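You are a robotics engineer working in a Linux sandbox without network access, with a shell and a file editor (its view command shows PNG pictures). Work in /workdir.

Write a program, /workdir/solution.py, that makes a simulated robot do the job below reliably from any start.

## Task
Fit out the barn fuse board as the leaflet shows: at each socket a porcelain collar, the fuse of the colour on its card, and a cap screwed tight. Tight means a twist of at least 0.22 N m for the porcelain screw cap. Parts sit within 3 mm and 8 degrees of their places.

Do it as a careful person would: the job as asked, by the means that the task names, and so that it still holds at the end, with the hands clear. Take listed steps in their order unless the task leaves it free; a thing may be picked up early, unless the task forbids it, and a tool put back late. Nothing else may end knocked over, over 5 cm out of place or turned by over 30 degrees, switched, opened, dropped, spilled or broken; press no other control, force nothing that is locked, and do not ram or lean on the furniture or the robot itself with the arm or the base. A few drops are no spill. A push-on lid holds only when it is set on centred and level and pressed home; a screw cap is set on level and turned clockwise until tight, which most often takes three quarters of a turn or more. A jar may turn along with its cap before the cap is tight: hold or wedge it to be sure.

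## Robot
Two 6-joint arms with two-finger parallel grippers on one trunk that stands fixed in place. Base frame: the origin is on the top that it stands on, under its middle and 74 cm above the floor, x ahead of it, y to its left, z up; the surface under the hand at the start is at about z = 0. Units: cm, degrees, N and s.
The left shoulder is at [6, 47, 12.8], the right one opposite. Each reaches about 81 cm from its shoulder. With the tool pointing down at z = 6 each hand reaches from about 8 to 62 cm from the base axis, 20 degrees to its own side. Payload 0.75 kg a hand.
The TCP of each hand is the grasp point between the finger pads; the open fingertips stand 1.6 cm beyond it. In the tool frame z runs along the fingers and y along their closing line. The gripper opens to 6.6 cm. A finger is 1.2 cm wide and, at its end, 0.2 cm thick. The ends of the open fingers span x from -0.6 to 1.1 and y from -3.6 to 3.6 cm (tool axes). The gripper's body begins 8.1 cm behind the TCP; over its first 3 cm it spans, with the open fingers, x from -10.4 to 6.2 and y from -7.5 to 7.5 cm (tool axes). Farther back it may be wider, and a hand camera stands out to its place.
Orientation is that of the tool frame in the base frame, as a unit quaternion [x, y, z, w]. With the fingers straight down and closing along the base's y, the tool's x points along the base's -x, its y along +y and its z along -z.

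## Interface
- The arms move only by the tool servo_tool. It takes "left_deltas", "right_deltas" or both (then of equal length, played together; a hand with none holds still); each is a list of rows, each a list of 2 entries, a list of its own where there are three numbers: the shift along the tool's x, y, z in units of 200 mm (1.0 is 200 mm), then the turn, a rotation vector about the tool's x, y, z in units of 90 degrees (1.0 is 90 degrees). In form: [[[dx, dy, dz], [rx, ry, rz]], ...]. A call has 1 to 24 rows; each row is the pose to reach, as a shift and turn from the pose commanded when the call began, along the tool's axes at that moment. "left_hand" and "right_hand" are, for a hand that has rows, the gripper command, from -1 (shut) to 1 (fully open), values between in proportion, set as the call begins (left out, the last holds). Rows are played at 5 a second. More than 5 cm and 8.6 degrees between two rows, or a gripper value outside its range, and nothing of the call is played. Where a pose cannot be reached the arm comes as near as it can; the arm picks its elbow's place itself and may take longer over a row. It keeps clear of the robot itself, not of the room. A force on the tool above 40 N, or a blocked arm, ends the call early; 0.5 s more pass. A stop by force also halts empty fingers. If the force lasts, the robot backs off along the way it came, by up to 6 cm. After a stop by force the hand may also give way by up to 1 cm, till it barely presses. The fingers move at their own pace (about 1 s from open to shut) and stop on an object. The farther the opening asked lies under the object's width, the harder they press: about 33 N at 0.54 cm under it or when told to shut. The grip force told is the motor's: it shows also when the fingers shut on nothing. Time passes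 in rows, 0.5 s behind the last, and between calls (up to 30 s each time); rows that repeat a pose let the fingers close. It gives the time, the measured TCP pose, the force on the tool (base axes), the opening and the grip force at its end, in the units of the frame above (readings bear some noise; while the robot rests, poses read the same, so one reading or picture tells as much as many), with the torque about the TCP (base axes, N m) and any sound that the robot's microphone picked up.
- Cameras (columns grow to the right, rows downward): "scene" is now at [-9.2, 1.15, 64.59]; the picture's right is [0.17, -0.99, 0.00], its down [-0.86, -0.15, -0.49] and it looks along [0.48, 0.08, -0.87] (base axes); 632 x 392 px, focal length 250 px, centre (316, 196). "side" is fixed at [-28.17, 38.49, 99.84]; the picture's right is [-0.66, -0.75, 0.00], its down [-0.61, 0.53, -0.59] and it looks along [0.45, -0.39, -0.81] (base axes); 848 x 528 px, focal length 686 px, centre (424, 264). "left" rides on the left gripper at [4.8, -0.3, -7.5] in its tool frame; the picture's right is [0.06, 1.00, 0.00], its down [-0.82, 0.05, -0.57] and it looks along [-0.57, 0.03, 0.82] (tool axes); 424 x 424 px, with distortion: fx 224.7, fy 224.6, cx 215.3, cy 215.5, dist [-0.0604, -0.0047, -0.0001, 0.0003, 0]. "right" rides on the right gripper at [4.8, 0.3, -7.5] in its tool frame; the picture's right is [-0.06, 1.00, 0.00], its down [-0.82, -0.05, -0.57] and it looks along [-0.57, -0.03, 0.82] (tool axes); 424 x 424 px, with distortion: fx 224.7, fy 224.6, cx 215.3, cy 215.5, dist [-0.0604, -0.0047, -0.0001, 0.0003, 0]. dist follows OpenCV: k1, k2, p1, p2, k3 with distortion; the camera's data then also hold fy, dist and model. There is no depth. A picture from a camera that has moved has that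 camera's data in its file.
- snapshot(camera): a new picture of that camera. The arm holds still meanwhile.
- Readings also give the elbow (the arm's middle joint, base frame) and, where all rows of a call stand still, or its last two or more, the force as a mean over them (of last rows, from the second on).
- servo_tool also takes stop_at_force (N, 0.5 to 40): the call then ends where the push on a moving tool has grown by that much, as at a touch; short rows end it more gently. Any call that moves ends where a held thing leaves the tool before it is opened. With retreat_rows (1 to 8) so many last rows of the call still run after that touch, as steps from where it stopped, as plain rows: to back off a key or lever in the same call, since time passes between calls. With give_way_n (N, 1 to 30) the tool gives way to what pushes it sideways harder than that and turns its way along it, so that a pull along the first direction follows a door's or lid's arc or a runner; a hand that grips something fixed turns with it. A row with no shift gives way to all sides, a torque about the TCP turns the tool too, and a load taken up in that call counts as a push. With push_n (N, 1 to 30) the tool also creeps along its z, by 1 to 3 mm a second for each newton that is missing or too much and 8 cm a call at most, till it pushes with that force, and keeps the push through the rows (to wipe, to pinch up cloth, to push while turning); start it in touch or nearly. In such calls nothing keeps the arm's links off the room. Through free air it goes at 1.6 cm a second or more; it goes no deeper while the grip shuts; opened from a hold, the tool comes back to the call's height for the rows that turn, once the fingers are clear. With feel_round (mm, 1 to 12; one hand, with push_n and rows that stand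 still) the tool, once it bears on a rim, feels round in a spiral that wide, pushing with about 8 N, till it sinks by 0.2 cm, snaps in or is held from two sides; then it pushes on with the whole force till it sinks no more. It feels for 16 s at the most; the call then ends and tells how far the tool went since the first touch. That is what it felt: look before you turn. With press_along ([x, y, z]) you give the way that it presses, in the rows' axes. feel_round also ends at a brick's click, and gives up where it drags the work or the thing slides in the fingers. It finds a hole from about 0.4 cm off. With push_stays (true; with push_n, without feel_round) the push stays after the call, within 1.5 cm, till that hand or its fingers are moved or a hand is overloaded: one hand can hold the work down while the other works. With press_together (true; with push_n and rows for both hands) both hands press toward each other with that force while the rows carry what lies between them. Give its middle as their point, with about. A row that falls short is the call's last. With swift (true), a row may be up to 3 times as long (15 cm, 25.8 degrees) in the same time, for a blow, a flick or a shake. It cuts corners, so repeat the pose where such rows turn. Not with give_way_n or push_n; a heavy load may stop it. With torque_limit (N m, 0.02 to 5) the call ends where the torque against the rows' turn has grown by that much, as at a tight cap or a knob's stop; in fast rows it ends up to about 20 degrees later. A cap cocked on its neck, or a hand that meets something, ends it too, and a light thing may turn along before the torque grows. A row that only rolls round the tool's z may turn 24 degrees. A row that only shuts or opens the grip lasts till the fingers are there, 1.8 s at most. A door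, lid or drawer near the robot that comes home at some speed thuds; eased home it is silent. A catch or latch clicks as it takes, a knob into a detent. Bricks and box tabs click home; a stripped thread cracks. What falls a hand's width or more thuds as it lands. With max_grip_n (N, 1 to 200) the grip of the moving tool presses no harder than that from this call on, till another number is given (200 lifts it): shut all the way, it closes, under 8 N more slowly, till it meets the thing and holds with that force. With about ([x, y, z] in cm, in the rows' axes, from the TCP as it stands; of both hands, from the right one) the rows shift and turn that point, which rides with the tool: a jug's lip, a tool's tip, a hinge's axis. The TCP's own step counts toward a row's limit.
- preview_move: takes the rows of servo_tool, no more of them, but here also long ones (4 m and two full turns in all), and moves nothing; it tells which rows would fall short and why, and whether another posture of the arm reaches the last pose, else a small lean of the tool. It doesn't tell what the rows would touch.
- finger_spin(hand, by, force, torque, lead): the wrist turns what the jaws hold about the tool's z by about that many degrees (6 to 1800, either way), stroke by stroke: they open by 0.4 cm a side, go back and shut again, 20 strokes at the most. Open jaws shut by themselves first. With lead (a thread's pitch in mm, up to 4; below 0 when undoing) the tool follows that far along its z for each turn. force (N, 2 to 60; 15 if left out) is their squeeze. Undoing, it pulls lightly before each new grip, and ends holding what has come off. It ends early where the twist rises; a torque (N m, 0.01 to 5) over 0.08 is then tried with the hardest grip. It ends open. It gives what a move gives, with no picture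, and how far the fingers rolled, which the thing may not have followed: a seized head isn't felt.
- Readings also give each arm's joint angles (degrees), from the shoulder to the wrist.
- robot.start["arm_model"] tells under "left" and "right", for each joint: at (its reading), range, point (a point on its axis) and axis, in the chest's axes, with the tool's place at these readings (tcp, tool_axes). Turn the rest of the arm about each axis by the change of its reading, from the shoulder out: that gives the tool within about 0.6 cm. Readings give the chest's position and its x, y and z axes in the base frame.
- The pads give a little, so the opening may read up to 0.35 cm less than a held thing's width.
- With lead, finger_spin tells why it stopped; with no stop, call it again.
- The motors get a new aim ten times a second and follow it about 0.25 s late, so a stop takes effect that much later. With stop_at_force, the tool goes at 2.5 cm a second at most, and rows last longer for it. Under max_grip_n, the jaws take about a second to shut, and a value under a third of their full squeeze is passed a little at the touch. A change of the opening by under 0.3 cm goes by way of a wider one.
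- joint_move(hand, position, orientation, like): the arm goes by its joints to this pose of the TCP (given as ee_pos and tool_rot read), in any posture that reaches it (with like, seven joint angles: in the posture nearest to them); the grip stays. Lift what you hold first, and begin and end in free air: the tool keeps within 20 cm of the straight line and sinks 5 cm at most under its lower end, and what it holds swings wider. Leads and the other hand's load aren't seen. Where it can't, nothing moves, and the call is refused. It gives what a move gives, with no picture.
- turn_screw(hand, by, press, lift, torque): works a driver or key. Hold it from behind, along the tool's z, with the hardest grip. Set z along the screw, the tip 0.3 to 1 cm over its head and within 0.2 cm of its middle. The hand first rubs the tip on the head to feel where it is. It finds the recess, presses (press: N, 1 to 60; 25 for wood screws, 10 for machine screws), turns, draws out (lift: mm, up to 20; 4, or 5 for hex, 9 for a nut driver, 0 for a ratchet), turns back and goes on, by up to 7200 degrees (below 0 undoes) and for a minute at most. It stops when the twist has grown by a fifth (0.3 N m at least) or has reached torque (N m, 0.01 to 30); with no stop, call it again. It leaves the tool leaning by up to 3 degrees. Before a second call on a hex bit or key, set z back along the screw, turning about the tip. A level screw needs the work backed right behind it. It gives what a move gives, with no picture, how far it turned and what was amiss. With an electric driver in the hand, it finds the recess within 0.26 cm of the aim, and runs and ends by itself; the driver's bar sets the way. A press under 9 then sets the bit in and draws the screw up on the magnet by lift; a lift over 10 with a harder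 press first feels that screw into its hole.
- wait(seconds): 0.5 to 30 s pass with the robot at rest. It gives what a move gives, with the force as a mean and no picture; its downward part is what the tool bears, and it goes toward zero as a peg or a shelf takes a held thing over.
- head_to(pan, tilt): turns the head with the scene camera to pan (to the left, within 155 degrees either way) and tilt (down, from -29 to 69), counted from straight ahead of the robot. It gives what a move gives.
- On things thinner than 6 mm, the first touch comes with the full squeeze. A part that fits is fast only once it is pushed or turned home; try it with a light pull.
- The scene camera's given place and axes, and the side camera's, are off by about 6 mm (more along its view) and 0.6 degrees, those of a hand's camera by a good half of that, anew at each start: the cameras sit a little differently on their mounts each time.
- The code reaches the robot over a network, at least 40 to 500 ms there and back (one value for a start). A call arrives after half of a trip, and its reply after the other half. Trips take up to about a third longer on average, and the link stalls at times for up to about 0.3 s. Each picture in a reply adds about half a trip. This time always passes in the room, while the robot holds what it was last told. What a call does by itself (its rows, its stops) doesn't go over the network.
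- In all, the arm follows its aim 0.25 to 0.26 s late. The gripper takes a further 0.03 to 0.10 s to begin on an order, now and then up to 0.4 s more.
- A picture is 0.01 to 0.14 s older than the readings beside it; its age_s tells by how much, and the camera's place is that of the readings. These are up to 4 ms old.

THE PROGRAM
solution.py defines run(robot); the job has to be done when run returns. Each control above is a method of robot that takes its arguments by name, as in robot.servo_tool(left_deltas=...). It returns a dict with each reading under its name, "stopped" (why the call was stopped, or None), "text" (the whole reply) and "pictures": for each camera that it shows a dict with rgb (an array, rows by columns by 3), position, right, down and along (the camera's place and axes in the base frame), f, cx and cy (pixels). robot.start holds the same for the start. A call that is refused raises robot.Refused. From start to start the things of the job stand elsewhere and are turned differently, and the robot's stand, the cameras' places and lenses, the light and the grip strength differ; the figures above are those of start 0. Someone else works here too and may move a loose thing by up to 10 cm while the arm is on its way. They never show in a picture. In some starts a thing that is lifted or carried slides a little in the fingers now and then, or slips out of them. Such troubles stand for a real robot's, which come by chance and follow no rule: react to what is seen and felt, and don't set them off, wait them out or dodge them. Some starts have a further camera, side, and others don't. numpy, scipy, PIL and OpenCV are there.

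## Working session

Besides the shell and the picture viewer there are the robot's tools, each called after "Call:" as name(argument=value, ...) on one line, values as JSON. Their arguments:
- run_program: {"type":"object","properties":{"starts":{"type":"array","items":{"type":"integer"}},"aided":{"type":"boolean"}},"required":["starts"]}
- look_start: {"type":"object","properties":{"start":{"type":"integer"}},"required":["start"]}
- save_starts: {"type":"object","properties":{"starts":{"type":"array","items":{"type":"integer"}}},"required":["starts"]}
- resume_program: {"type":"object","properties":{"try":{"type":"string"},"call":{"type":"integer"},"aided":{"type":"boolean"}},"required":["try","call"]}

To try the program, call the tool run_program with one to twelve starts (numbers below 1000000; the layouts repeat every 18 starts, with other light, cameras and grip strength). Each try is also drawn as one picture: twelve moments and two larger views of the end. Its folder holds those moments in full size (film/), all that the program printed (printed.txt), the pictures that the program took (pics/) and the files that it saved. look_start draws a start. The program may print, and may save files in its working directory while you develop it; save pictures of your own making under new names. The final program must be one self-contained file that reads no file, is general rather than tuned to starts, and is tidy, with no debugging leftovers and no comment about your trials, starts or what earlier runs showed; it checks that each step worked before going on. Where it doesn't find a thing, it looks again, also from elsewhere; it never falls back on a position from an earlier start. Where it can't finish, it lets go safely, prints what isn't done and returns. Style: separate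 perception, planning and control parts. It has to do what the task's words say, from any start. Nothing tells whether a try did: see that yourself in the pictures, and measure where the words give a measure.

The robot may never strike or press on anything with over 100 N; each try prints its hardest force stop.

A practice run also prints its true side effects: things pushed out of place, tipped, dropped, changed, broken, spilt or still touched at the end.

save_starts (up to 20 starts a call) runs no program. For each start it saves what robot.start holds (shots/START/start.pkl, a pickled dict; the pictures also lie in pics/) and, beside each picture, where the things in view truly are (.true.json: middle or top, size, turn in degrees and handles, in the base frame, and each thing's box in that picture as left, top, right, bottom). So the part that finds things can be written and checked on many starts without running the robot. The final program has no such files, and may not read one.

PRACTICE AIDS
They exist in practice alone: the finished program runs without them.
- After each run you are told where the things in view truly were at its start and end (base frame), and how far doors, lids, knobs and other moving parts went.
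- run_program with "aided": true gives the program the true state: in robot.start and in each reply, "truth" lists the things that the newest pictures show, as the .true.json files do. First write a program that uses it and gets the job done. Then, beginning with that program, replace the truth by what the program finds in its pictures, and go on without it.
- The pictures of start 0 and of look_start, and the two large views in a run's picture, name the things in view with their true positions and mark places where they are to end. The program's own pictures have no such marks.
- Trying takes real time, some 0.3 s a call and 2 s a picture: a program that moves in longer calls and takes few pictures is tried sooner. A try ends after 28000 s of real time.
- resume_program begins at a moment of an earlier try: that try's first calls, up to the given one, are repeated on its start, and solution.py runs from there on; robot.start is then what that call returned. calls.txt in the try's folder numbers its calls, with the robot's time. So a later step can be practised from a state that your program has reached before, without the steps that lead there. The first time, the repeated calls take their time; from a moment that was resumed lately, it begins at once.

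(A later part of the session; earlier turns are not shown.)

```bash
cd /workdir && ls -la . dev src keep && wc -l src/*.py && cat src/a_geometry.py src/b_shapes.py
```

```text
.:
total 124
drwxr-xr-x 10 agent agent  4096 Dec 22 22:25 .
drwxr-xr-x 22 root  root   4096 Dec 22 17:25 ..
drwxr-xr-x  3 agent agent  4096 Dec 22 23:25 dev
drwxr-xr-x  3 agent agent  4096 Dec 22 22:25 keep
drwxr-xr-x  2 agent agent  4096 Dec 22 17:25 pics
drwxr-xr-x 73 agent agent  4096 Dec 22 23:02 runs
drwxr-xr-x 20 agent agent  4096 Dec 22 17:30 shots
-rw-r--r--  1 agent agent 83089 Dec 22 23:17 solution.py
drwxr-xr-x  2 agent agent  4096 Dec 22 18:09 src
drwxr-xr-x  3 agent agent  4096 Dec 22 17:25 start0
drwxr-xr-x  2 agent agent  4096 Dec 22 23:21 v

dev:
total 672796
drwxr-xr-x  3 agent agent      4096 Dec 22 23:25 .
drwxr-xr-x 10 agent agent      4096 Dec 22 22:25 ..
-rw-r--r--  1 agent agent 194697287 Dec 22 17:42 D.pkl
-rw-r--r--  1 agent agent 196569985 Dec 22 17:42 D2.pkl
drwxr-xr-x  2 agent agent      4096 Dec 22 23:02 __pycache__
-rw-r--r--  1 agent agent      2612 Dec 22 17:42 board_ba.py
-rw-r--r--  1 agent agent      5545 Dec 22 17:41 board_cal.py
-rw-r--r--  1 agent agent       183 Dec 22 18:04 build.py
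-rw-r--r--  1 agent agent      3457 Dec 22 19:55 cal2.py
-rw-r--r--  1 agent agent      1111 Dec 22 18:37 dl.py
-rw-r--r--  1 agent agent  30546504 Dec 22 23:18 drops.pkl
-rw-r--r--  1 agent agent      1687 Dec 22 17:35 e0.py
-rw-r--r--  1 agent agent      1987 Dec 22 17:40 e1.py
-rw-r--r--  1 agent agent      1936 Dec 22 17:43 e2.py
-rw-r--r--  1 agent agent       881 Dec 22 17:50 e3.py
-rw-r--r--  1 agent agent      3051 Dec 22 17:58 e4.py
-rw-r--r--  1 agent agent      2755 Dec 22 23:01 e5.py
-rw-r--r--  1 agent agent       501 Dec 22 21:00 ed.py
-rw-r--r--  1 agent agent      3338 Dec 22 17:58 fing.py
-rw-r--r--  1 agent agent      2091 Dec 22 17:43 fk.py
-rw-r--r--  1 agent agent      6320 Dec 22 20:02 harness.py
-rw-r--r--  1 agent agent 247461599 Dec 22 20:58 heldcollars.pkl
-rw-r--r--  1 agent agent      1944 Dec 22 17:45 jl.py
-rw-r--r--  1 agent agent       607 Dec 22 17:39 mont.py
-rw-r--r--  1 agent agent      3157 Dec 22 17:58 mounts.pkl
-rw-r--r--  1 agent agent       731 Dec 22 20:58 moved.py
-rw-r--r--  1 agent agent      5090 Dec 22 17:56 parts_cal.py
-rw-r--r--  1 agent agent     85203 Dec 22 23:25 prog.py
-rw-r--r--  1 agent agent  19389467 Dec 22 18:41 scenes.pkl
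-rw-r--r--  1 agent agent       946 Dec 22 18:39 scenes.py
-rw-r--r--  1 agent agent      1492 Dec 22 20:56 stats.py
-rw-r--r--  1 agent agent       109 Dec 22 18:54 stub.py
-rw-r--r--  1 agent agent      1451 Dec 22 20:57 t_bias.py
-rw-r--r--  1 agent agent       517 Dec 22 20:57 t_bias2.py
-rw-r--r--  1 agent agent      2359 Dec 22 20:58 t_bias3.py
-rw-r--r--  1 agent agent       469 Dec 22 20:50 t_edge.py
-rw-r--r--  1 agent agent      2512 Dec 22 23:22 t_fall.py
-rw-r--r--  1 agent agent       618 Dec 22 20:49 t_fp.py
-rw-r--r--  1 agent agent      1223 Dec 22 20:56 t_sag.py
-rw-r--r--  1 agent agent      1421 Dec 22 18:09 t_scene.py
-rw-r--r--  1 agent agent       474 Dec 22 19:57 t_seat.py
-rw-r--r--  1 agent agent      1210 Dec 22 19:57 t_seat2.py
-rw-r--r--  1 agent agent       713 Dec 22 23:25 t_wide.py
-rw-r--r--  1 agent agent      2054 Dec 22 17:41 vis.py
-rw-r--r--  1 agent agent      1361 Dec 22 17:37 xl.py

keep:
total 96
drwxr-xr-x  3 agent agent  4096 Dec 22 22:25 .
drwxr-xr-x 10 agent agent  4096 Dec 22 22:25 ..
drwxr-xr-x  2 agent agent  4096 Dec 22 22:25 src_v1
-rw-r--r--  1 agent agent 83089 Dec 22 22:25 v1.py

src:
total 104
drwxr-xr-x  2 agent agent  4096 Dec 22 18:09 .
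drwxr-xr-x 10 agent agent  4096 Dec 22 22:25 ..
-rw-r--r--  1 agent agent  4011 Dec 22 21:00 a_geometry.py
-rw-r--r--  1 agent agent  6681 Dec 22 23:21 b_shapes.py
-rw-r--r--  1 agent agent 28242 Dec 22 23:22 c_perception.py
-rw-r--r--  1 agent agent  4426 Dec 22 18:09 d_calibration.py
-rw-r--r--  1 agent agent 12383 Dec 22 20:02 e_planning.py
-rw-r--r--  1 agent agent  7532 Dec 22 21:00 f_control.py
-rw-r--r--  1 agent agent 21928 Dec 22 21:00 g_job.py
  138 src/a_geometry.py
  155 src/b_shapes.py
  543 src/c_perception.py
   99 src/d_calibration.py
  226 src/e_planning.py
  149 src/f_control.py
  433 src/g_job.py
 1743 total
"""Fit out the barn fuse board: a collar, a fuse and a tight cap at each socket.

Lengths are in cm and angles in radians. Poses are 4 x 4 matrices, in the base
frame unless said otherwise. The file has these parts: geometry, the robot's and
the things' shapes, perception, calibration, planning, control and the job.
"""
import contextlib
import itertools
from collections import Counter, namedtuple

import cv2
import numpy as np
from scipy.spatial.transform import Rotation

DEG = np.pi / 180
UP = np.array([0.0, 0.0, 1.0])


class Setback(Exception):
    """A step did not work out; it may be tried again."""


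# ------------------------------------------------------------------ geometry

def rot(vector):
    return cv2.Rodrigues(np.asarray(vector, float))[0]


def rot_y(angle):
    c, s = np.cos(angle), np.sin(angle)
    return np.array([[c, 0, s], [0, 1, 0], [-s, 0, c]])


def rot_z(angle):
    c, s = np.cos(angle), np.sin(angle)
    return np.array([[c, -s, 0], [s, c, 0], [0, 0, 1]])


def rot_vector(matrix):
    return Rotation.from_matrix(matrix).as_rotvec()


def pose(position=(0, 0, 0), turn=np.eye(3)):
    place = np.eye(4)
    place[:3, :3], place[:3, 3] = turn, position
    return place


def inverse(place):
    return pose(-place[:3, :3].T @ place[:3, 3], place[:3, :3].T)


def carry(place, points):
    return np.asarray(points) @ place[:3, :3].T + place[:3, 3]


def shifted(place, offset):
    return pose(place[:3, 3] + offset, place[:3, :3])


def nudged(place, step, pivot):
    """The pose turned by step[3:] about the pivot and shifted by step[:3]."""
    turn = rot(step[3:])
    return pose(pivot + turn @ (place[:3, 3] - pivot) + step[:3], turn @ place[:3, :3])


def step_between(start, end, pivot):
    """The step that nudges start into end."""
    motion = end @ inverse(start)
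    return np.r_[carry(motion, pivot) - pivot, rot_vector(motion[:3, :3])]


def unit(vectors):
    vectors = np.asarray(vectors, float)
    return vectors / (np.linalg.norm(vectors, axis=-1, keepdims=True) + 1e-12)


def angle_between(a, b):
    return np.arctan2(np.linalg.norm(np.cross(a, b)), np.dot(a, b))


def turn_onto(a, b):
    """The smallest rotation that takes direction a to direction b."""
    return rot(unit(np.cross(a, b)) * angle_between(a, b))


def spun_like(place, other):
    """The pose of a round thing, spun about its axis so that it is as near to the other as can be."""
    return pose(place[:3, 3], turn_onto(other[:3, 2], place[:3, 2]) @ other[:3, :3])


def wrapped(angle):
    return (angle + np.pi) % (2 * np.pi) - np.pi


def span(reach, step):
    count = int(round(reach / step))
    return np.arange(-count, count + 1) * step


def grid(*axes):
    return np.stack(np.meshgrid(*axes, indexing="ij"), -1).reshape(-1, len(axes)).astype(float)


def outside_by(excess):
    return np.linalg.norm(np.maximum(excess, 0), axis=-1) + np.minimum(excess.max(-1), 0)


class Box:
    def __init__(self, place, low, high):
        self.half = (np.array(high) - low) / 2
        self.place = place @ pose((np.array(high) + low) / 2)
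        self.back = inverse(self.place)

    def distance(self, points):
        return outside_by(np.abs(carry(self.back, points)) - self.half)


class Drum:
    """A cylinder, or a tube, along the z axis of its pose."""

    def __init__(self, place, radius, bottom, top, bore=-1e3):
        self.radius, self.bore, self.half = radius, bore, (top - bottom) / 2
        self.place = place @ pose((0, 0, (top + bottom) / 2))
        self.back = inverse(self.place)

    def distance(self, points):
        local = carry(self.back, points)
        out = np.hypot(local[..., 0], local[..., 1])
        radial = np.maximum(out - self.radius, self.bore - out)
        return outside_by(np.stack([radial, np.abs(local[..., 2]) - self.half], -1))


def distance_to(solids, points):
    nearest = np.full(np.shape(points)[:-1], 1e3)
    for solid in solids:
        nearest = np.minimum(nearest, solid.distance(points))
    return nearest


# --------------------------------------------------------- the robot's shape

SIDES = ("left", "right")
SHOULDER = {"left": np.array([6, 47, 12.8]), "right": np.array([6, -47, 12.8])}
JOINT_SIGNS = {"left": np.array([-1, 1, 1, -1, 1, -1]), "right": np.ones(6)}
UPPER_ARM, FOREARM, HAND = np.array([5.955, 0, 30.0]), 30.0, 19.98
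JOINT_LOW = np.array([-172, -100, 17, -171, 8, -171]) * DEG
JOINT_HIGH = np.array([172, 68, 172, 171, 122, 171]) * DEG
FULL_OPENING = 6.6

Chain = namedtuple("Chain", "tool elbow wrist axes pivots")


def chain(side, q):
    """Forward kinematics: tool pose, elbow, wrist, and the six joint axes with a point on each."""
    waist = rot_z(q[0])
    fore = waist @ rot_y(q[1] + q[2])
    rolled = fore @ rot_z(q[3])
    tool = rolled @ rot_y(q[4]) @ rot_z(q[5])
    elbow = SHOULDER[side] + waist @ rot_y(q[1]) @ UPPER_ARM
    wrist = elbow + FOREARM * fore[:, 2]
    axes = np.array([UP, waist[:, 1], waist[:, 1], fore[:, 2], rolled[:, 1], tool[:, 2]])
    pivots = np.array([SHOULDER[side], SHOULDER[side], elbow, wrist, wrist, wrist])
    return Chain(pose(wrist + HAND * tool[:, 2], tool), elbow, wrist, axes, pivots)


def joint_loads(side, q):
    """The torque of the arm's own weight about each joint, in link weights times metres."""
    links = chain(side, q)
    middles = np.array([SHOULDER[side] + links.elbow, links.elbow + links.wrist, links.wrist + links.tool[:3, 3]]) / 2
    carried = np.array([[1, 0.8, 1], [1, 0.8, 1], [0, 0.8, 1], [0, 0, 1], [0, 0, 1], [0, 0, 1]])
    levers = (carried[:, :, None] * (middles - links.pivots[:, None])).sum(1)
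    return (links.axes * np.cross(levers, -UP)).sum(1) / 100


def joints_for(side, tool):
    """Inverse kinematics, elbow up; None where the arm cannot stretch that far."""
    reach = tool[:3, 3] - HAND * tool[:3, 2] - SHOULDER[side]
    upper, length = np.linalg.norm(UPPER_ARM), np.linalg.norm(reach)
    cosine = (length ** 2 - upper ** 2 - FOREARM ** 2) / (2 * upper * FOREARM)
    if abs(cosine) >= 1:
        return None
    bend, offset = np.arccos(cosine), np.arctan2(UPPER_ARM[0], UPPER_ARM[2])
    waist = np.arctan2(reach[1], reach[0])
    shoulder = (np.arccos(reach[2] / length) - offset
                - np.arctan2(FOREARM * np.sin(bend), upper + FOREARM * cosine))
    hand = (rot_z(waist) @ rot_y(shoulder + bend + offset)).T @ tool[:3, :3]
    return np.array([waist, shoulder, bend + offset, np.arctan2(hand[1, 2], hand[0, 2]),
                     np.arccos(np.clip(hand[2, 2], -1, 1)), np.arctan2(hand[2, 1], -hand[2, 0])])


def pointing_down(heading=0.0, pitch=0.0):
    """Tool orientation: the camera looks towards heading, the fingers lean that way by pitch."""
    return rot_z(heading) @ rot_y(np.pi - pitch)


def hand_balls(opening):
    """Balls (x, y, z, radius) in the tool frame that cover the hand."""
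    finger = [(x, 0.15, 1.3, 0.3) for x in (-0.2, 0.3, 0.8)]
    finger += [(x, 0.3, 0.6, 0.5) for x in (-0.1, 0.7)]
    finger += [(0.2, 0.6, -0.5, 1.0), (0.1, 1.1, -2.2, 1.6), (0, 1.6, -4.4, 2.3), (0, 1.8, -6.5, 2.5)]
    balls = [(x, sign * (opening / 2 + y), z, r) for x, y, z, r in finger for sign in (1, -1)]
    balls += [(x, y, -9.6, 1.5) for x in (-4, 0, 4.7) for y in (-6, -3, 0, 3, 6)]
    balls += [(-7.6, y, z, 3.0) for y in (-1.5, 1.5) for z in (-11, -15)]
    balls += [(4.8, 0, -8.3, 1.8), (0, 0, -13, 5.0), (0, 0, -18, 4.5)]
    return np.array(balls)


def robot_solids():
    """The camera mast and the two arm stands."""
    solids = [Drum(pose(), 5.2, 0, 9), Drum(pose((0, 0, 4), rot_y(-14 * DEG)), 3.0, 0, 70)]
    for side in SIDES:
        stand = pose(SHOULDER[side] * [1, 1, 0])
        solids += [Drum(stand, 11, 0, 2), Drum(stand, 6.5, 0, 16), Box(stand, (-22, -6, 0), (0, 6, 7))]
    return solids


# -------------------------------------------------------- the things' shapes

# Parts are round about their z axis and stand on their origin.
KINDS = ("collar", "fuse", "cap")
RADIUS = {"collar": 2.35, "fuse": 1.1, "cap": 1.75}
HEIGHT = {"collar": 1.1, "fuse": 5.0, "cap": 3.5}
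COLLAR_BORE = 1.67
HUES = {"green": 135, "blue": 222, "red": 0, "yellow": 48}

# The board's origin lies on the bench under the middle of its row of sockets; the cards are on its -x side.
SOCKETS = range(4)
SOCKET_Y = (1.5 - np.arange(4)) * 7.38
CARD_X, CARD_Y, CARD_HALF = -5.18, (10.865, 3.49, -3.49, -10.865), (1.61, 3.11)
PATCH_Y, PATCH_HALF = 1.86, (1.337, 0.985)
BASE_X, BASE_HALF_Y = (-2.985, 2.9), 2.73
PLATE_TOP, BASE_TOP, NECK_TOP = 1.7, 4.015, 5.23
NECK_RADIUS, NECK_BORE = 1.585, 1.467
RIM = {"collar": NECK_TOP, "fuse": NECK_TOP, "cap": 7.2}    # height of a part's foot where it can first touch
SEAT = {"collar": 4.17, "fuse": 2.15, "cap": 5.28}          # and where it comes to rest
CAP_HOME, THREAD_PITCH = 4.2, 0.365                         # a tight cap's foot

LEAFLET_WIDTH, LEAFLET_LENGTH, LEAFLET_LEAN = 42.0, 29.7, 26 * DEG
BLOCK_HALF, BLOCK_TOP = (2.4, 11.2), 2.2
BENCH_BACK, BENCH_HALF_WIDTH = 43.0, 65.0                   # from the board


class Part:
    def __init__(self, kind, place, colour=None):
        self.kind, self.place, self.colour = kind, place, colour

    def __str__(self):
        return f"{self.colour} {self.kind}" if self.colour else self.kind

    @property
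    def sort(self):
        """Parts of one sort can stand in for each other."""
        return self.colour or self.kind

    @property
    def middle(self):
        return carry(self.place, UP * HEIGHT[self.kind] / 2)

    @property
    def axis(self):
        return self.place[:3, 2]

    @property
    def stands(self):
        """Whether it is upright on the bench."""
        return self.axis[2] > 0.99 and self.place[2, 3] < 0.6

    def moved(self, motion):
        return Part(self.kind, motion @ self.place, self.colour)

    def solid(self):
        bore = {"bore": COLLAR_BORE} if self.kind == "collar" else {}
        return Drum(self.place, RADIUS[self.kind], 0, HEIGHT[self.kind], **bore)


def board_solids(board, sockets):
    solids = [Box(board, (-7.8, -16.3, 0), (5.0, 16.3, PLATE_TOP))]
    for index in sockets:
        socket = board @ pose((0, SOCKET_Y[index], 0))
        solids.append(Box(socket, (BASE_X[0], -BASE_HALF_Y, 0), (BASE_X[1], BASE_HALF_Y, BASE_TOP)))
        solids.append(Drum(socket, NECK_RADIUS, BASE_TOP, NECK_TOP, NECK_BORE))
    return solids


def leaflet_solid(foot):
    """The leaflet leans back from the middle of its front edge."""
    return Box(foot @ pose(turn=rot_y(LEAFLET_LEAN)), (0, -LEAFLET_WIDTH / 2, 0),
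               (18, LEAFLET_WIDTH / 2, LEAFLET_LENGTH))


def block_solid(place):
    return Box(place, (-BLOCK_HALF[0], -BLOCK_HALF[1], 0), (*BLOCK_HALF, BLOCK_TOP))
```

```bash
cd /workdir && cat src/c_perception.py
```

```text
# ---------------------------------------------------- perception: edge models

# An edge model holds points, their tangents, and the step in red, green and blue that the picture
# takes to the right of each tangent. Outlines run anticlockwise, so that step is the one outward.
Edges = namedtuple("Edges", "points tangents steps")
BRIGHTER = np.array([0.58, 0.58, 0.58])
OFF_BRASS = np.array([0.15, 0.45, 0.88])
ONTO_BRASS = np.array([0.81, 0.56, 0.15])
OFF_SKIRT = np.array([-0.7, 0.0, 0.7])
OFF_WOOD = np.array([-0.4, 0.9, 0.1])
OFF_COLOUR = {"green": np.array([0.85, -0.55, 0.1]), "blue": np.array([0.55, 0.3, -0.75]),
              "red": np.array([-0.55, 0.8, 0.1]), "yellow": np.array([-0.5, -0.1, 0.85]), None: BRIGHTER}


# Slants, from the part's axis, at which a line of it is seen.
FROM_ABOVE, FROM_BELOW, FROM_ALL_SIDES = (0, 90 * DEG), (90 * DEG, np.pi), (0, np.pi)
ON_TOP, FROM_BESIDE, UNDERNEATH = (0, 68 * DEG), (62 * DEG, 135 * DEG), (125 * DEG, np.pi)


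def part_lines(kind, colour):
    """A part's arcs (the half that shows, height, radius, step, slants) and flanks (from, to, radius, step, slants)."""
    if kind == "collar":
        return ([("far", 1.1, 2.344, -BRIGHTER, FROM_ABOVE), ("near", 1.1, 2.32, BRIGHTER, FROM_BELOW),
                 ("near", -0.05, 2.295, -BRIGHTER, FROM_ABOVE), ("far", 0, 2.344, BRIGHTER, FROM_BELOW),
                 ("near", 1.06, 1.728, BRIGHTER, ON_TOP), ("far", 0.8, 1.696, BRIGHTER, ON_TOP)],
                [(0.2, 0.9, 2.345, -BRIGHTER, FROM_ALL_SIDES)])
    if kind == "cap":
        return ([("far", 3.485, 1.752, -BRIGHTER, FROM_ABOVE), ("near", 3.485, 1.752, BRIGHTER, FROM_BELOW),
                 ("near", 1.39, 1.77, -BRIGHTER, (0, 97 * DEG)), ("all", 3.5, 0.479, BRIGHTER, ON_TOP),
                 ("near", 1.39, 1.3, -OFF_SKIRT, (97 * DEG, 160 * DEG)), ("near", 0, 1.3, OFF_SKIRT, (62 * DEG, 90 * DEG)),
                 ("far", 0, 1.3, -OFF_SKIRT, FROM_BELOW)],
                [(1.6, 3.2, 1.76, -BRIGHTER, FROM_ALL_SIDES), (0.15, 0.85, 1.3, OFF_SKIRT, FROM_BESIDE)])
    off_band = OFF_COLOUR[colour]
    return ([("near", 4.18, 1.09, -off_band, FROM_ALL_SIDES), ("near", 1.4, 1.085, off_band, FROM_ALL_SIDES),
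             ("all", 4.84, 0.431, off_band, ON_TOP), ("near", 0.97, 1.1, -BRIGHTER, ON_TOP),
             ("near", 0.6, 0.8, -BRIGHTER, (68 * DEG, 110 * DEG)), ("near", 4.6, 1.08, BRIGHTER, FROM_BELOW)],
            [(1.6, 4.0, 1.11, off_band, FROM_ALL_SIDES), (0.95, 1.3, 1.1, -BRIGHTER, FROM_BESIDE)])


def joined(pieces):
    return Edges(*(np.concatenate(column) for column in zip(*pieces)))


def line(start, end, count, step, inset=0.12):
    start, end = np.array(start, float), np.array(end, float)
    along = np.linspace(inset, 1 - inset, count)[:, None]
    return Edges(start + (end - start) * along, np.tile(unit(end - start), (count, 1)), np.tile(step, (count, 1)))


def arc(centre, radius, angles, step):
    outward = np.stack([np.cos(angles), np.sin(angles), 0 * angles], 1)
    return Edges(centre + radius * outward, np.cross(UP, outward), np.tile(step, (len(angles), 1)))


def rectangle(x0, x1, y0, y1, z, spacing, step):
    """The four sides, whose outward directions are -y, +x, +y and -x."""
    corners = np.array([(x0, y0, z), (x1, y0, z), (x1, y1, z), (x0, y1, z)])
    return [line(a, b, max(3, int(np.linalg.norm(b - a) / spacing)), step)
            for a, b in zip(corners, np.roll(corners, -1, 0))]


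def faces(side, eye, by=0.0):
    return np.cross(side.tangents[0], UP) @ (eye - side.points[0]) > by


def visible_angles(half, eye, radius):
    """Angles round a circle about the z axis: its near or far half as seen from the eye, or all."""
    towards = np.arctan2(eye[1], eye[0])
    near = np.arccos(min(1, radius / max(np.hypot(eye[0], eye[1]), 1e-6)))
    if half == "near":
        return towards + np.linspace(-0.88, 0.88, int(13 * near)) * near
    if half == "far":
        return towards + np.pi + np.linspace(-0.95, 0.95, 24) * (np.pi - near)
    if half == "flanks":
        return towards + np.array([near, -near] if near else [])
    return np.arange(16) * np.pi / 8


def part_edges(kind, colour, eye):
    def slant_at(z):
        return angle_between(eye - UP * z, UP)

    arcs, flanks = part_lines(kind, colour)
    pieces = [arc(UP * z, radius, visible_angles(half, eye, radius), step)
              for half, z, radius, step, (least, most) in arcs if least <= slant_at(z) <= most]
    for low, high, radius, step, (least, most) in flanks:
        if least <= slant_at(low) <= most:
            count = int(2 + (high - low) * 4 * np.sin(slant_at(high)))
            for angle, (z0, z1) in zip(visible_angles("flanks", eye, radius), ((low, high), (high, low))):
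                x, y = radius * np.cos(angle), radius * np.sin(angle)
                pieces.append(line((x, y, z0), (x, y, z1), count, step, 0))
    return joined(pieces)


def board_edges(eye, colours, bare, spacing=0.45):
    """Cards and socket bases, and the brass necks of the sockets that are still bare."""
    pieces = []
    for socket, (y, card) in enumerate(zip(SOCKET_Y, CARD_Y)):
        for middle, half, step in ((card, CARD_HALF, -BRIGHTER),
                                   (card + PATCH_Y, PATCH_HALF, OFF_COLOUR[colours[socket]])):
            pieces += rectangle(CARD_X - half[0], CARD_X + half[0], middle - half[1], middle + half[1],
                                PLATE_TOP, spacing, step)
        for side in rectangle(*BASE_X, y - BASE_HALF_Y, y + BASE_HALF_Y, BASE_TOP, spacing, -BRIGHTER):
            if not faces(side, eye, -0.5):
                pieces.append(side)
        if socket in bare:
            for half, z, radius, step in (("far", NECK_TOP, NECK_RADIUS, OFF_BRASS),
                                          ("near", BASE_TOP, NECK_RADIUS, OFF_BRASS),
                                          ("near", NECK_TOP, NECK_BORE, ONTO_BRASS)):
                pieces.append(arc((0, y, z), radius, visible_angles(half, eye - (0, y, 0), radius + 0.5), step))
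    return joined(pieces)


def leaflet_edges():
    slope, half = rot_y(LEAFLET_LEAN) @ UP * LEAFLET_LENGTH * 0.7, np.array([0, LEAFLET_WIDTH / 2, 0])
    return joined([line(half, -half, 24, -BRIGHTER, 0.03), line(-half, slope - half, 12, -BRIGHTER, 0.03),
                   line(slope + half, half, 12, -BRIGHTER, 0.03)])


def block_edges(eye):
    x, y = BLOCK_HALF
    low, high = (rectangle(-x, x, -y, y, z, 0.7, OFF_WOOD) for z in (0, BLOCK_TOP))
    return joined([foot if faces(foot, eye) else top for foot, top in zip(low, high)])


# One finger's outline as its hand's camera sees it, in the tool frame with the gripper shut.
FINGER_OUTLINE = [((-0.162, -0.009, 1.519), (-2.507, 0.647, -5), 24, 0.06),
                  ((0.845, -0.009, 1.522), (-0.162, -0.009, 1.519), 5, 0.25),
                  ((1.623, 1.988, -2.5), (0.845, 0.111, 1.522), 20, 0.06)]


def finger_edges(opening):
    pieces, out, mirror = [], np.array([0, opening / 2, 0]), np.array([1, -1, 1])
    for start, end, count, inset in FINGER_OUTLINE:
        pieces.append(line(start + out, end + out, count, BRIGHTER, inset))
        pieces.append(line((end + out) * mirror, (start + out) * mirror, count, BRIGHTER, inset))
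    return joined(pieces)


# ------------------------------------------------ perception: fitting to pictures

Fit = namedtuple("Fit", "place support count information")
FITTED_SUPPORT = {"collar": 0.62, "fuse": 0.52, "cap": 0.65}    # from which a part counts as seen on its socket


def camera_pose(picture):
    axes = np.stack([picture["right"], picture["down"], picture["along"]], 1)
    left, _, right = np.linalg.svd(axes)
    return pose(picture["position"], left @ right)


class View:
    """A picture and the pose of the camera that took it."""

    def __init__(self, picture, place):
        self.image = picture["rgb"].astype(np.float32)
        self.focal = np.array([picture["f"], picture.get("fy", picture["f"])])
        self.centre = np.array([picture["cx"], picture["cy"]]) - 0.5
        self.distortion = np.array(picture.get("dist", np.zeros(5)))
        self.place = place
        self.clear = np.zeros(self.image.shape[:2], np.uint8)
        self.clear[4:-4, 4:-4] = 1

    @property
    def eye(self):
        return self.place[:3, 3]

    def project(self, points):
        local = (points - self.eye) @ self.place[:3, :3]
        flat = np.clip(local[..., :2] / np.maximum(local[..., 2:], 1e-3), -4, 4)
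        squared = np.minimum((flat ** 2).sum(-1, keepdims=True), 3.0)
        k1, k2 = self.distortion[:2]
        return flat * (1 + k1 * squared + k2 * squared ** 2) * self.focal + self.centre

    def cells(self, pixels):
        height, width = self.clear.shape
        rounded = np.rint(pixels).astype(int)
        return np.clip(rounded[..., 1], 0, height - 1), np.clip(rounded[..., 0], 0, width - 1)

    def shows(self, points):
        return self.clear[self.cells(self.project(points))] > 0

    def mask_out(self, points, margin=3):
        """Ignore the part of the picture that these points span."""
        hull = cv2.convexHull(np.rint(self.project(points)).astype(np.int32))
        cv2.fillConvexPoly(self.clear, hull, 0)
        cv2.polylines(self.clear, [hull], True, 0, 2 * margin)

    def hidden(self, points, solids):
        """Which points lie behind one of the solids."""
        rays = points[:, None] + unit(self.eye - points)[:, None] * (0.3 * 1.16 ** np.arange(24))[:, None]
        before = np.linalg.norm(rays - points[:, None], axis=2) < np.linalg.norm(self.eye - points, axis=1)[:, None]
        return ((distance_to(solids, rays) < -0.03) & before).any(1)

    def sample(self, pixels):
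        flat = pixels.reshape(-1, pixels.shape[-2], 2).astype(np.float32)
        values = cv2.remap(self.image, flat[..., 0], flat[..., 1], cv2.INTER_LINEAR, borderMode=cv2.BORDER_REPLICATE)
        return values.reshape(*pixels.shape[:-1], 3)

    def outline(self, points, tangents):
        """Pixels of edge points, and the edges' normals there."""
        pixels = self.project(points)
        along = unit(self.project(points + 0.01 * tangents) - pixels)
        return pixels, np.stack([-along[..., 1], along[..., 0]], -1)

    def colour_at(self, points):
        """The name of the colour that most of these points show, or None."""
        hue, saturation, _ = cv2.cvtColor(self.sample(self.project(points)[None]) / 255, cv2.COLOR_RGB2HSV)[0].T
        votes = {name: np.sum((np.abs(wrapped((hue - value) * DEG)) < 26 * DEG) * (saturation > 0.35) * saturation ** 2)
                 for name, value in HUES.items()}
        best = max(votes, key=votes.get)
        return best if votes[best] > 0.05 * len(points) else None


def sweep(view, edges, places, blur):
    """How well, from -1 to 1, the picture agrees with the edge model at each of many poses."""
    smooth = cv2.GaussianBlur(view.image, (0, 0), blur)
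    slopes = np.stack(np.gradient(smooth, axis=(0, 1))[::-1], 2) * blur
    scores = []
    for chunk in np.array_split(places, 1 + len(places) * len(edges.points) // 100000):
        turns = chunk[:, :3, :3].transpose(0, 2, 1)
        pixels, normals = view.outline(edges.points @ turns + chunk[:, None, :3, 3], edges.tangents @ turns)
        cells = view.cells(pixels)
        slope = np.einsum("knac,nc,kna->kn", slopes[cells], edges.steps, normals)
        seen = view.clear[cells]
        scores.append((seen * slope / (np.abs(slope) + 10)).sum(1) / np.maximum(seen.sum(1), 0.5 * seen.shape[1]))
    return np.concatenate(scores)


def nearest_edges(view, pixels, normals, steps, reach):
    """Offset along each normal of the strongest nearby edge, and its strength."""
    offsets = np.arange(-reach - 1.5, reach + 1.51, 0.5)
    probes = pixels[:, None] + offsets[:, None] * normals[:, None]
    sideways = (normals[:, ::-1] * [1, -1])[:, None]
    profile = np.einsum("nkc,nc->nk", sum(view.sample(probes + k * sideways) for k in (-1, 0, 1)) / 3, steps)
    slope = profile[:, 2:] - profile[:, :-2]
    before, here, after, offsets = slope[:, :-2], slope[:, 1:-1], slope[:, 2:], offsets[2:-2]
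    peaks = np.where((here >= after) & (here > before), here, 0)
    best = np.arange(len(pixels)), (peaks * np.exp(-0.5 * (offsets / reach) ** 2)).argmax(1)
    bend = np.minimum(before[best] - 2 * here[best] + after[best], -1e-6)
    return offsets[best[1]] + np.clip(0.25 * (before[best] - after[best]) / bend, -0.5, 0.5), peaks[best]


def fit_edges(view, edges_for, start, pivot, doubt, expected=None, solids=(), reaches=(5, 3, 2, 2)):
    """Refine a pose so that its edge model lies on the picture's edges.

    The pose is drawn towards the expected one; doubt is the covariance of the step about the pivot.
    """
    expected = start if expected is None else expected
    place, prior = start, np.linalg.inv(doubt)
    for reach in reaches:
        edges = edges_for(carry(inverse(place), view.eye))
        points = carry(place, edges.points)
        seen = view.shows(points)
        seen[seen] = ~view.hidden(points[seen], solids)
        if seen.sum() < 12:
            return Fit(place, 0.0, 0, np.zeros((6, 6)))
        pixels, normals = view.outline(points[seen], edges.tangents[seen] @ place[:3, :3].T)
        offsets, strength = nearest_edges(view, pixels, normals, edges.steps[seen], reach)
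        targets = pixels + offsets[:, None] * normals
        for _ in range(3):
            points = carry(place, edges.points[seen])
            pixels = view.project(points)
            miss = ((targets - pixels) * normals).sum(1)
            slide = np.stack([((view.project(points + 1e-3 * axis) - pixels) * normals).sum(1) * 1e3
                              for axis in np.eye(3)], 1)
            jacobian = np.hstack([slide, np.cross(points - pivot, slide)])
            weights = np.clip(strength / 8 - 0.5, 0, 1) / (1 + (3 * miss / reach) ** 2) * min(1, 40 / len(miss)) / 0.25
            information = jacobian.T @ (weights[:, None] * jacobian)
            pull = jacobian.T @ (weights * miss) + prior @ step_between(place, expected, pivot)
            place = nudged(place, np.linalg.solve(information + prior, pull), pivot)
    good = (np.abs(miss) < 1.2) & (strength > 7)
    return Fit(place, good.mean(), int(good.sum()), information)


def doubt_of(shift, turn, axes=np.eye(3)):
    """Covariance of a step, from standard deviations along and about the given axes."""
    frame = np.kron(np.eye(2), axes)
    return frame @ np.diag(np.r_[np.ones(3) * shift, np.ones(3) * turn] ** 2) @ frame.T


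def poses_on_bench(spots):
    """Upright poses for rows of x, y and heading."""
    places = np.tile(np.eye(4), (len(spots), 1, 1))
    places[:, :3, :3] = Rotation.from_rotvec(spots[:, 2:] * UP).as_matrix()
    places[:, :2, 3] = spots[:, :2]
    return places


def best_on_bench(view, edges, middle, reach, step, blur):
    """The best of a grid of upright poses about middle (x, y, heading), and its score."""
    spots = middle + grid(*(span(r, s) for r, s in zip(reach, step)))
    scores = sweep(view, edges, poses_on_bench(spots), blur)
    return spots[scores.argmax()], scores.max()


def find_fixture(view, edges, middle, reach):
    """Pose and score of a large thing on the bench, searched coarsely and then finely."""
    spot, _ = best_on_bench(view, edges, middle, reach, (0.8, 0.8, 4 * DEG), 2.0)
    spot, score = best_on_bench(view, edges, spot, (1, 1, 4 * DEG), (0.2, 0.2, DEG), 1.0)
    return poses_on_bench(spot[None])[0], score


def card_colours(view, board):
    patch = grid(span(0.6, 0.3), span(0.4, 0.4), [0])
    return [view.colour_at(carry(board, patch + (CARD_X, y + PATCH_Y, PLATE_TOP))) for y in CARD_Y]


def fuse_colour(view, place):
    eye = carry(inverse(place), view.eye)
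    facing = np.arctan2(eye[1], eye[0]) + span(0.6, 0.3)
    points = [arc(UP * z, RADIUS["fuse"], facing, BRIGHTER).points for z in (2.0, 2.7, 3.4)]
    points.append(grid(span(0.15, 0.15), span(0.15, 0.15), [HEIGHT["fuse"]]))
    return view.colour_at(carry(place, np.concatenate(points)))


def likely_parts(view, kind, colour, middles, axes, solids, blur, most):
    """The best fits of a part near the given middles and axes, as (score, fit), best first."""
    towards = view.eye - middles
    along = (towards * axes).sum(1)
    across = towards - along[:, None] * axes
    places = np.tile(np.eye(4), (len(middles), 1, 1))
    places[:, :3] = np.stack([unit(across), np.cross(axes, unit(across)), axes, middles - axes * HEIGHT[kind] / 2], -1)
    slants = np.rint(np.arctan2(np.linalg.norm(across, axis=1), along) / (8 * DEG)).clip(1, 21) * 8 * DEG
    scores, found = np.zeros(len(middles)), []
    for slant in np.unique(slants):
        alike = slants == slant
        eye = UP * HEIGHT[kind] / 2 + rot_y(slant) @ UP * np.linalg.norm(towards[alike], axis=1).mean()
        scores[alike] = sweep(view, part_edges(kind, colour, eye), places[alike], blur)
    while len(found) < most and scores.max(initial=0) > 0.12:
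        best = scores.argmax()
        standing = Part(kind, places[best]).stands
        doubt = doubt_of((1, 1, 0.12), 0.4 * DEG) if standing else doubt_of((1, 1, 0.3), np.array([5, 5, 12]) * DEG)
        fit = fit_edges(view, lambda eye: part_edges(kind, colour, eye), places[best], middles[best], doubt,
                        solids=solids, reaches=(2 * blur + 1, 2, 2) if standing else (2 * blur + 1, 3, 2, 2))
        found.append((scores[best] * fit.support, fit))
        scores[(np.linalg.norm((middles - middles[best])[:, :2], axis=1) < 2.0) & (axes @ axes[best] > 0.6)] = 0
    return sorted(found, key=lambda entry: -entry[0])


def standing_parts(view, kind, colour, spots, solids, blur, most):
    middles = np.c_[spots, np.full(len(spots), HEIGHT[kind] / 2)]
    return likely_parts(view, kind, colour, middles, np.tile(UP, (len(spots), 1)), solids, blur, most)


def fit_part(view, part, pivot, doubt, steps, solids=()):
    """Fit a part about its expected pose; if that gives little support, from the best of the steps away from it."""
    def edges_for(eye):
        return part_edges(part.kind, part.colour, eye)

    fit = fit_edges(view, edges_for, part.place, pivot, doubt, solids=solids, reaches=(7, 4, 3, 2, 2))
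    if fit.support < 0.7:
        places = np.array([nudged(part.place, step, pivot) for step in steps])
        start = places[sweep(view, edges_for(carry(inverse(part.place), view.eye)), places, 2.5).argmax()]
        other = fit_edges(view, edges_for, start, pivot, doubt, solids=solids, reaches=(7, 4, 3, 2, 2))
        fit = other if other.support > fit.support + 0.05 else fit
    seen = fit.support > 0.5 and fit.count >= 25 and (not part.colour or fuse_colour(view, fit.place) == part.colour)
    return spun_like(fit.place, part.place) if seen else None


def fit_on_socket(view, part, socket, heights, solids):
    """The pose of a part that sits on the socket's axis at about one of the heights, or None."""
    fits = [fit_edges(view, lambda eye: part_edges(part.kind, part.colour, eye), socket @ pose(UP * height),
                      carry(socket, UP * (height + 0.8 * HEIGHT[part.kind])), doubt_of((0.12, 0.12, 0.15), DEG),
                      solids=solids, reaches=(4, 3, 2, 2)) for height in heights]
    fit = max(fits, key=lambda fit: fit.support)
    return fit.place if fit.support > FITTED_SUPPORT[part.kind] and fit.count >= 22 else None


def finger_fit(picture, mount, opening):
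    """The tool's pose as its own camera sees the fingers; the camera is put at its stated mount."""
    view, edges = View(picture, mount), finger_edges(opening)
    places = np.array([pose(offset) for offset in grid(*[span(0.9, 0.15)] * 3)])
    start = places[sweep(view, edges, places, 2.5).argmax()]
    return fit_edges(view, lambda eye: edges, start, view.eye, doubt_of(1.0, 0.3 * DEG), pose(), reaches=(6, 4, 3, 2))


def mask_hand(view, tool, opening):
    """Ignore what the fingers and their carriages cover."""
    for sign in (1, -1):
        for piece in ([(0.9, 0, 1.55), (-0.2, 0, 1.55), (-2.5, 0.6, -5), (1.7, 2.1, -2.5), (0, 4, -5)],
                      [(1.7, 0.4, -2.7), (1.7, 6, -2.7), (-2.5, 0.6, -5), (-2.5, 8, -5), (-4, 0.6, -8), (0, 6, -7)]):
            view.mask_out(carry(tool, (np.array(piece) + (0, opening / 2, 0)) * (1, sign, 1)))


def mask_part(view, part, margin=3):
    angles = np.arange(24) * np.pi / 12
    rims = [arc(UP * z, RADIUS[part.kind], angles, BRIGHTER).points for z in (0, HEIGHT[part.kind])]
    view.mask_out(carry(part.place, np.concatenate(rims)), margin)


# ------------------------------------------------- perception: what is on the bench

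# The score from which a part in a wide view counts as found.
SURE_SCORE = {"cap": 0.55, "collar": 0.45, "green": 0.1, "blue": 0.18, "red": 0.38, "yellow": 0.45}


class Bench:
    """All that is known of the things on the bench."""

    def __init__(self, board, colours, leaflet, block):
        self.board, self.colours, self.leaflet, self.block = board, colours, leaflet, block
        self.loose = []
        self.fitted = [{} for _ in SOCKETS]
        self.tight = set()

    def socket(self, index, height=0.0):
        return self.board @ pose((0, SOCKET_Y[index], height))

    def bare(self):
        return [index for index in SOCKETS if not self.fitted[index]]

    def sort_for(self, kind, socket):
        return self.colours[socket] if kind == "fuse" else kind

    def wanted(self):
        return Counter(self.sort_for(kind, socket) for socket in SOCKETS for kind in KINDS
                       if kind not in self.fitted[socket])

    def fixed_solids(self, but_part=None, but_socket=None):
        sockets = [index for index in SOCKETS if index != but_socket]
        solids = robot_solids() + board_solids(self.board, sockets)
        solids += [part.solid() for index in sockets for part in self.fitted[index].values() if part is not but_part]
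        if self.leaflet is not None:
            solids.append(leaflet_solid(self.leaflet))
        if self.block is not None:
            solids.append(block_solid(self.block))
        return solids

    def solids(self, but_part=None, but_socket=None):
        return self.fixed_solids(but_part, but_socket) + [part.solid() for part in self.loose if part is not but_part]


def find_board(view):
    """The board's pose and its cards' colours in a picture of the whole bench, or None."""
    middle = np.array([35.0, 0, 0])
    board, score = find_fixture(view, board_edges(view.eye - middle, [None] * 4, (), 1.3), middle, (22, 20, 32 * DEG))
    colours = card_colours(view, board)
    return (board, colours) if score > 0.4 and None not in colours else None


def align_on_board(view, bench):
    """Shift a wide view's camera so that it sees the board where it is known to be."""
    middle = np.r_[bench.board[:2, 3], np.arctan2(bench.board[1, 0], bench.board[0, 0])]
    edges = board_edges(carry(inverse(bench.board), view.eye), bench.colours, (), 1.3)
    board, score = find_fixture(view, edges, middle, (4, 4, 0))
    if score > 0.35:
        view.place = bench.board @ inverse(board) @ view.place


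def find_leaflet(view, board):
    foot, score = find_fixture(view, leaflet_edges(), board[:3, 3] * (1, 1, 0) + (22, 0, 0), (18, 26, 32 * DEG))
    return foot if score > 0.45 else None


def find_block(view, board):
    middle = board[:3, 3] * (1, 1, 0) + (-13, 8, 0)
    place, score = find_fixture(view, block_edges(view.eye - middle), middle, (12, 22, 32 * DEG))
    return place if score > 0.3 else None


def small_features(view, channel):
    """What stands out of a picture's channel in patches no wider than a fuse."""
    size = int(3.5 * view.focal[0] / (view.eye[2] - 4)) | 1
    smooth = cv2.GaussianBlur(channel, (0, 0), size / 25)
    return cv2.morphologyEx(smooth, cv2.MORPH_TOPHAT, np.ones((size, size), np.uint8)) * view.clear


def fuse_scores(view, colour, places):
    """How much each pose looks like a fuse of this colour, by its white top and its coloured band and dot."""
    hue, saturation, value = cv2.split(cv2.cvtColor(view.image / 255, cv2.COLOR_RGB2HSV))
    likeness = np.clip(2 - np.abs(wrapped((hue - HUES[colour]) * DEG)) / (18 * DEG), 0, 1)
    tint = np.minimum(small_features(view, likeness * saturation ** 2 * np.minimum(value / 0.15, 1)) / 0.45, 1)
    white = np.minimum(small_features(view, np.log(view.image.min(2) + 40)) / 0.6, 1)
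    around = arc(0, 1, np.arange(12) * np.pi / 6, UP).points
    band = np.concatenate([around * RADIUS["fuse"] + UP * z for z in (1.7, 2.6, 3.5)])
    likely = np.max([tint[view.cells(view.project(places[:, :3, 3] + places[:, :3, 2] * z))] for z in (3, 5)], 0) > 0.1
    turns, feet = places[likely, :3, :3].transpose(0, 2, 1), places[likely, None, :3, 3]

    def share(channel, points, normals):
        points = points @ turns + feet
        weights = np.maximum((unit(view.eye - points) * (normals @ turns)).sum(-1), 0)
        return (weights * channel[view.cells(view.project(points))]).sum(1), weights.sum(1) + 1e-6

    coloured = np.add(share(tint, band, np.tile(around, (3, 1))), share(tint, [UP * HEIGHT["fuse"]], [1.5 * UP]))
    top = share(white, around * 0.85 + UP * 4.7, unit(around + 2 * UP))
    scores = np.zeros(len(places))
    scores[likely] = coloured[0] / coloured[1] * top[0] / top[1]
    return scores


def in_front_of(view, top, solids):
    """Whether the line of sight through a part's top goes on into a solid, which may pass for the part."""
    beyond = top + unit(top - view.eye) * np.arange(0, 6, 0.4)[:, None]
    return bool((distance_to(solids, beyond[beyond[:, 2] > PLATE_TOP + 0.7]) < 0).any())


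def against_bench(view, part, board):
    """Whether the part is seen with the bench behind it, and not the room."""
    top = part.middle + UP * HEIGHT[part.kind] / 2
    x, y, _ = carry(inverse(board), view.eye + (top - view.eye) * view.eye[2] / (view.eye[2] - top[2]))
    return x < BENCH_BACK - 2 and abs(y) < BENCH_HALF_WIDTH - 2


def find_loose_parts(view, bench):
    """What may be parts on the bench in a wide view, as (sureness, part); from a sureness of 1 a part is taken as found."""
    solids, found = bench.fixed_solids(), []
    spots = grid(np.arange(-14, 72, 0.35), span(64, 0.35))
    spots = spots[view.shows(np.c_[spots, np.full(len(spots), 2.0)])]
    spots = spots[distance_to(solids, np.c_[spots, np.ones(len(spots))]) > 0.3]
    for kind in ("cap", "collar"):
        for score, fit in standing_parts(view, kind, None, spots, solids, 1.0, 8):
            top = carry(fit.place, UP * HEIGHT[kind])
            if not view.hidden(top[None], solids)[0] and not in_front_of(view, top, solids):
                found.append((score / SURE_SCORE[kind], Part(kind, fit.place)))
                if score > SURE_SCORE[kind]:
                    spots = spots[np.linalg.norm(spots - fit.place[:2, 3], axis=1) > RADIUS[kind] + 0.5]
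    for y in CARD_Y:
        view.mask_out(carry(bench.board, grid((-1.3, 1.3), (-1, 1), [0]) + (CARD_X, y + PATCH_Y, PLATE_TOP)), 1)
    places = poses_on_bench(np.c_[spots, np.zeros(len(spots))])
    for colour in HUES:
        scores = fuse_scores(view, colour, places)
        for _ in range(3 if len(spots) else 0):
            fuse = Part("fuse", places[scores.argmax()], colour)
            if not view.hidden(carry(fuse.place, [UP * 4.5]), solids)[0]:
                found.append((scores.max() / SURE_SCORE[colour], fuse))
            scores[np.linalg.norm(spots - fuse.place[:2, 3], axis=1) < 4] = 0
    return [(sureness * (1 if against_bench(view, part, bench.board) else 0.4), part) for sureness, part in found]


def surest_parts(found, wanted):
    """The parts to believe in among sightings, and whether all that are wanted were found for sure."""
    parts, lacking, sure = [], Counter(wanted), True
    for sureness, part in sorted(found, key=lambda entry: -entry[0]):
        apart = all(np.linalg.norm((part.middle - other.middle)[:2]) > 0.8 * (RADIUS[part.kind] + RADIUS[other.kind]) + 0.4
                    for other in parts)
        if apart and sureness > (0.5 if lacking[part.sort] > 0 else 1.4 if part.kind != "fuse" else 3.0):
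            parts.append(part)
            sure &= sureness >= 1
            lacking[part.sort] -= 1
    return parts, sure and not +lacking
```

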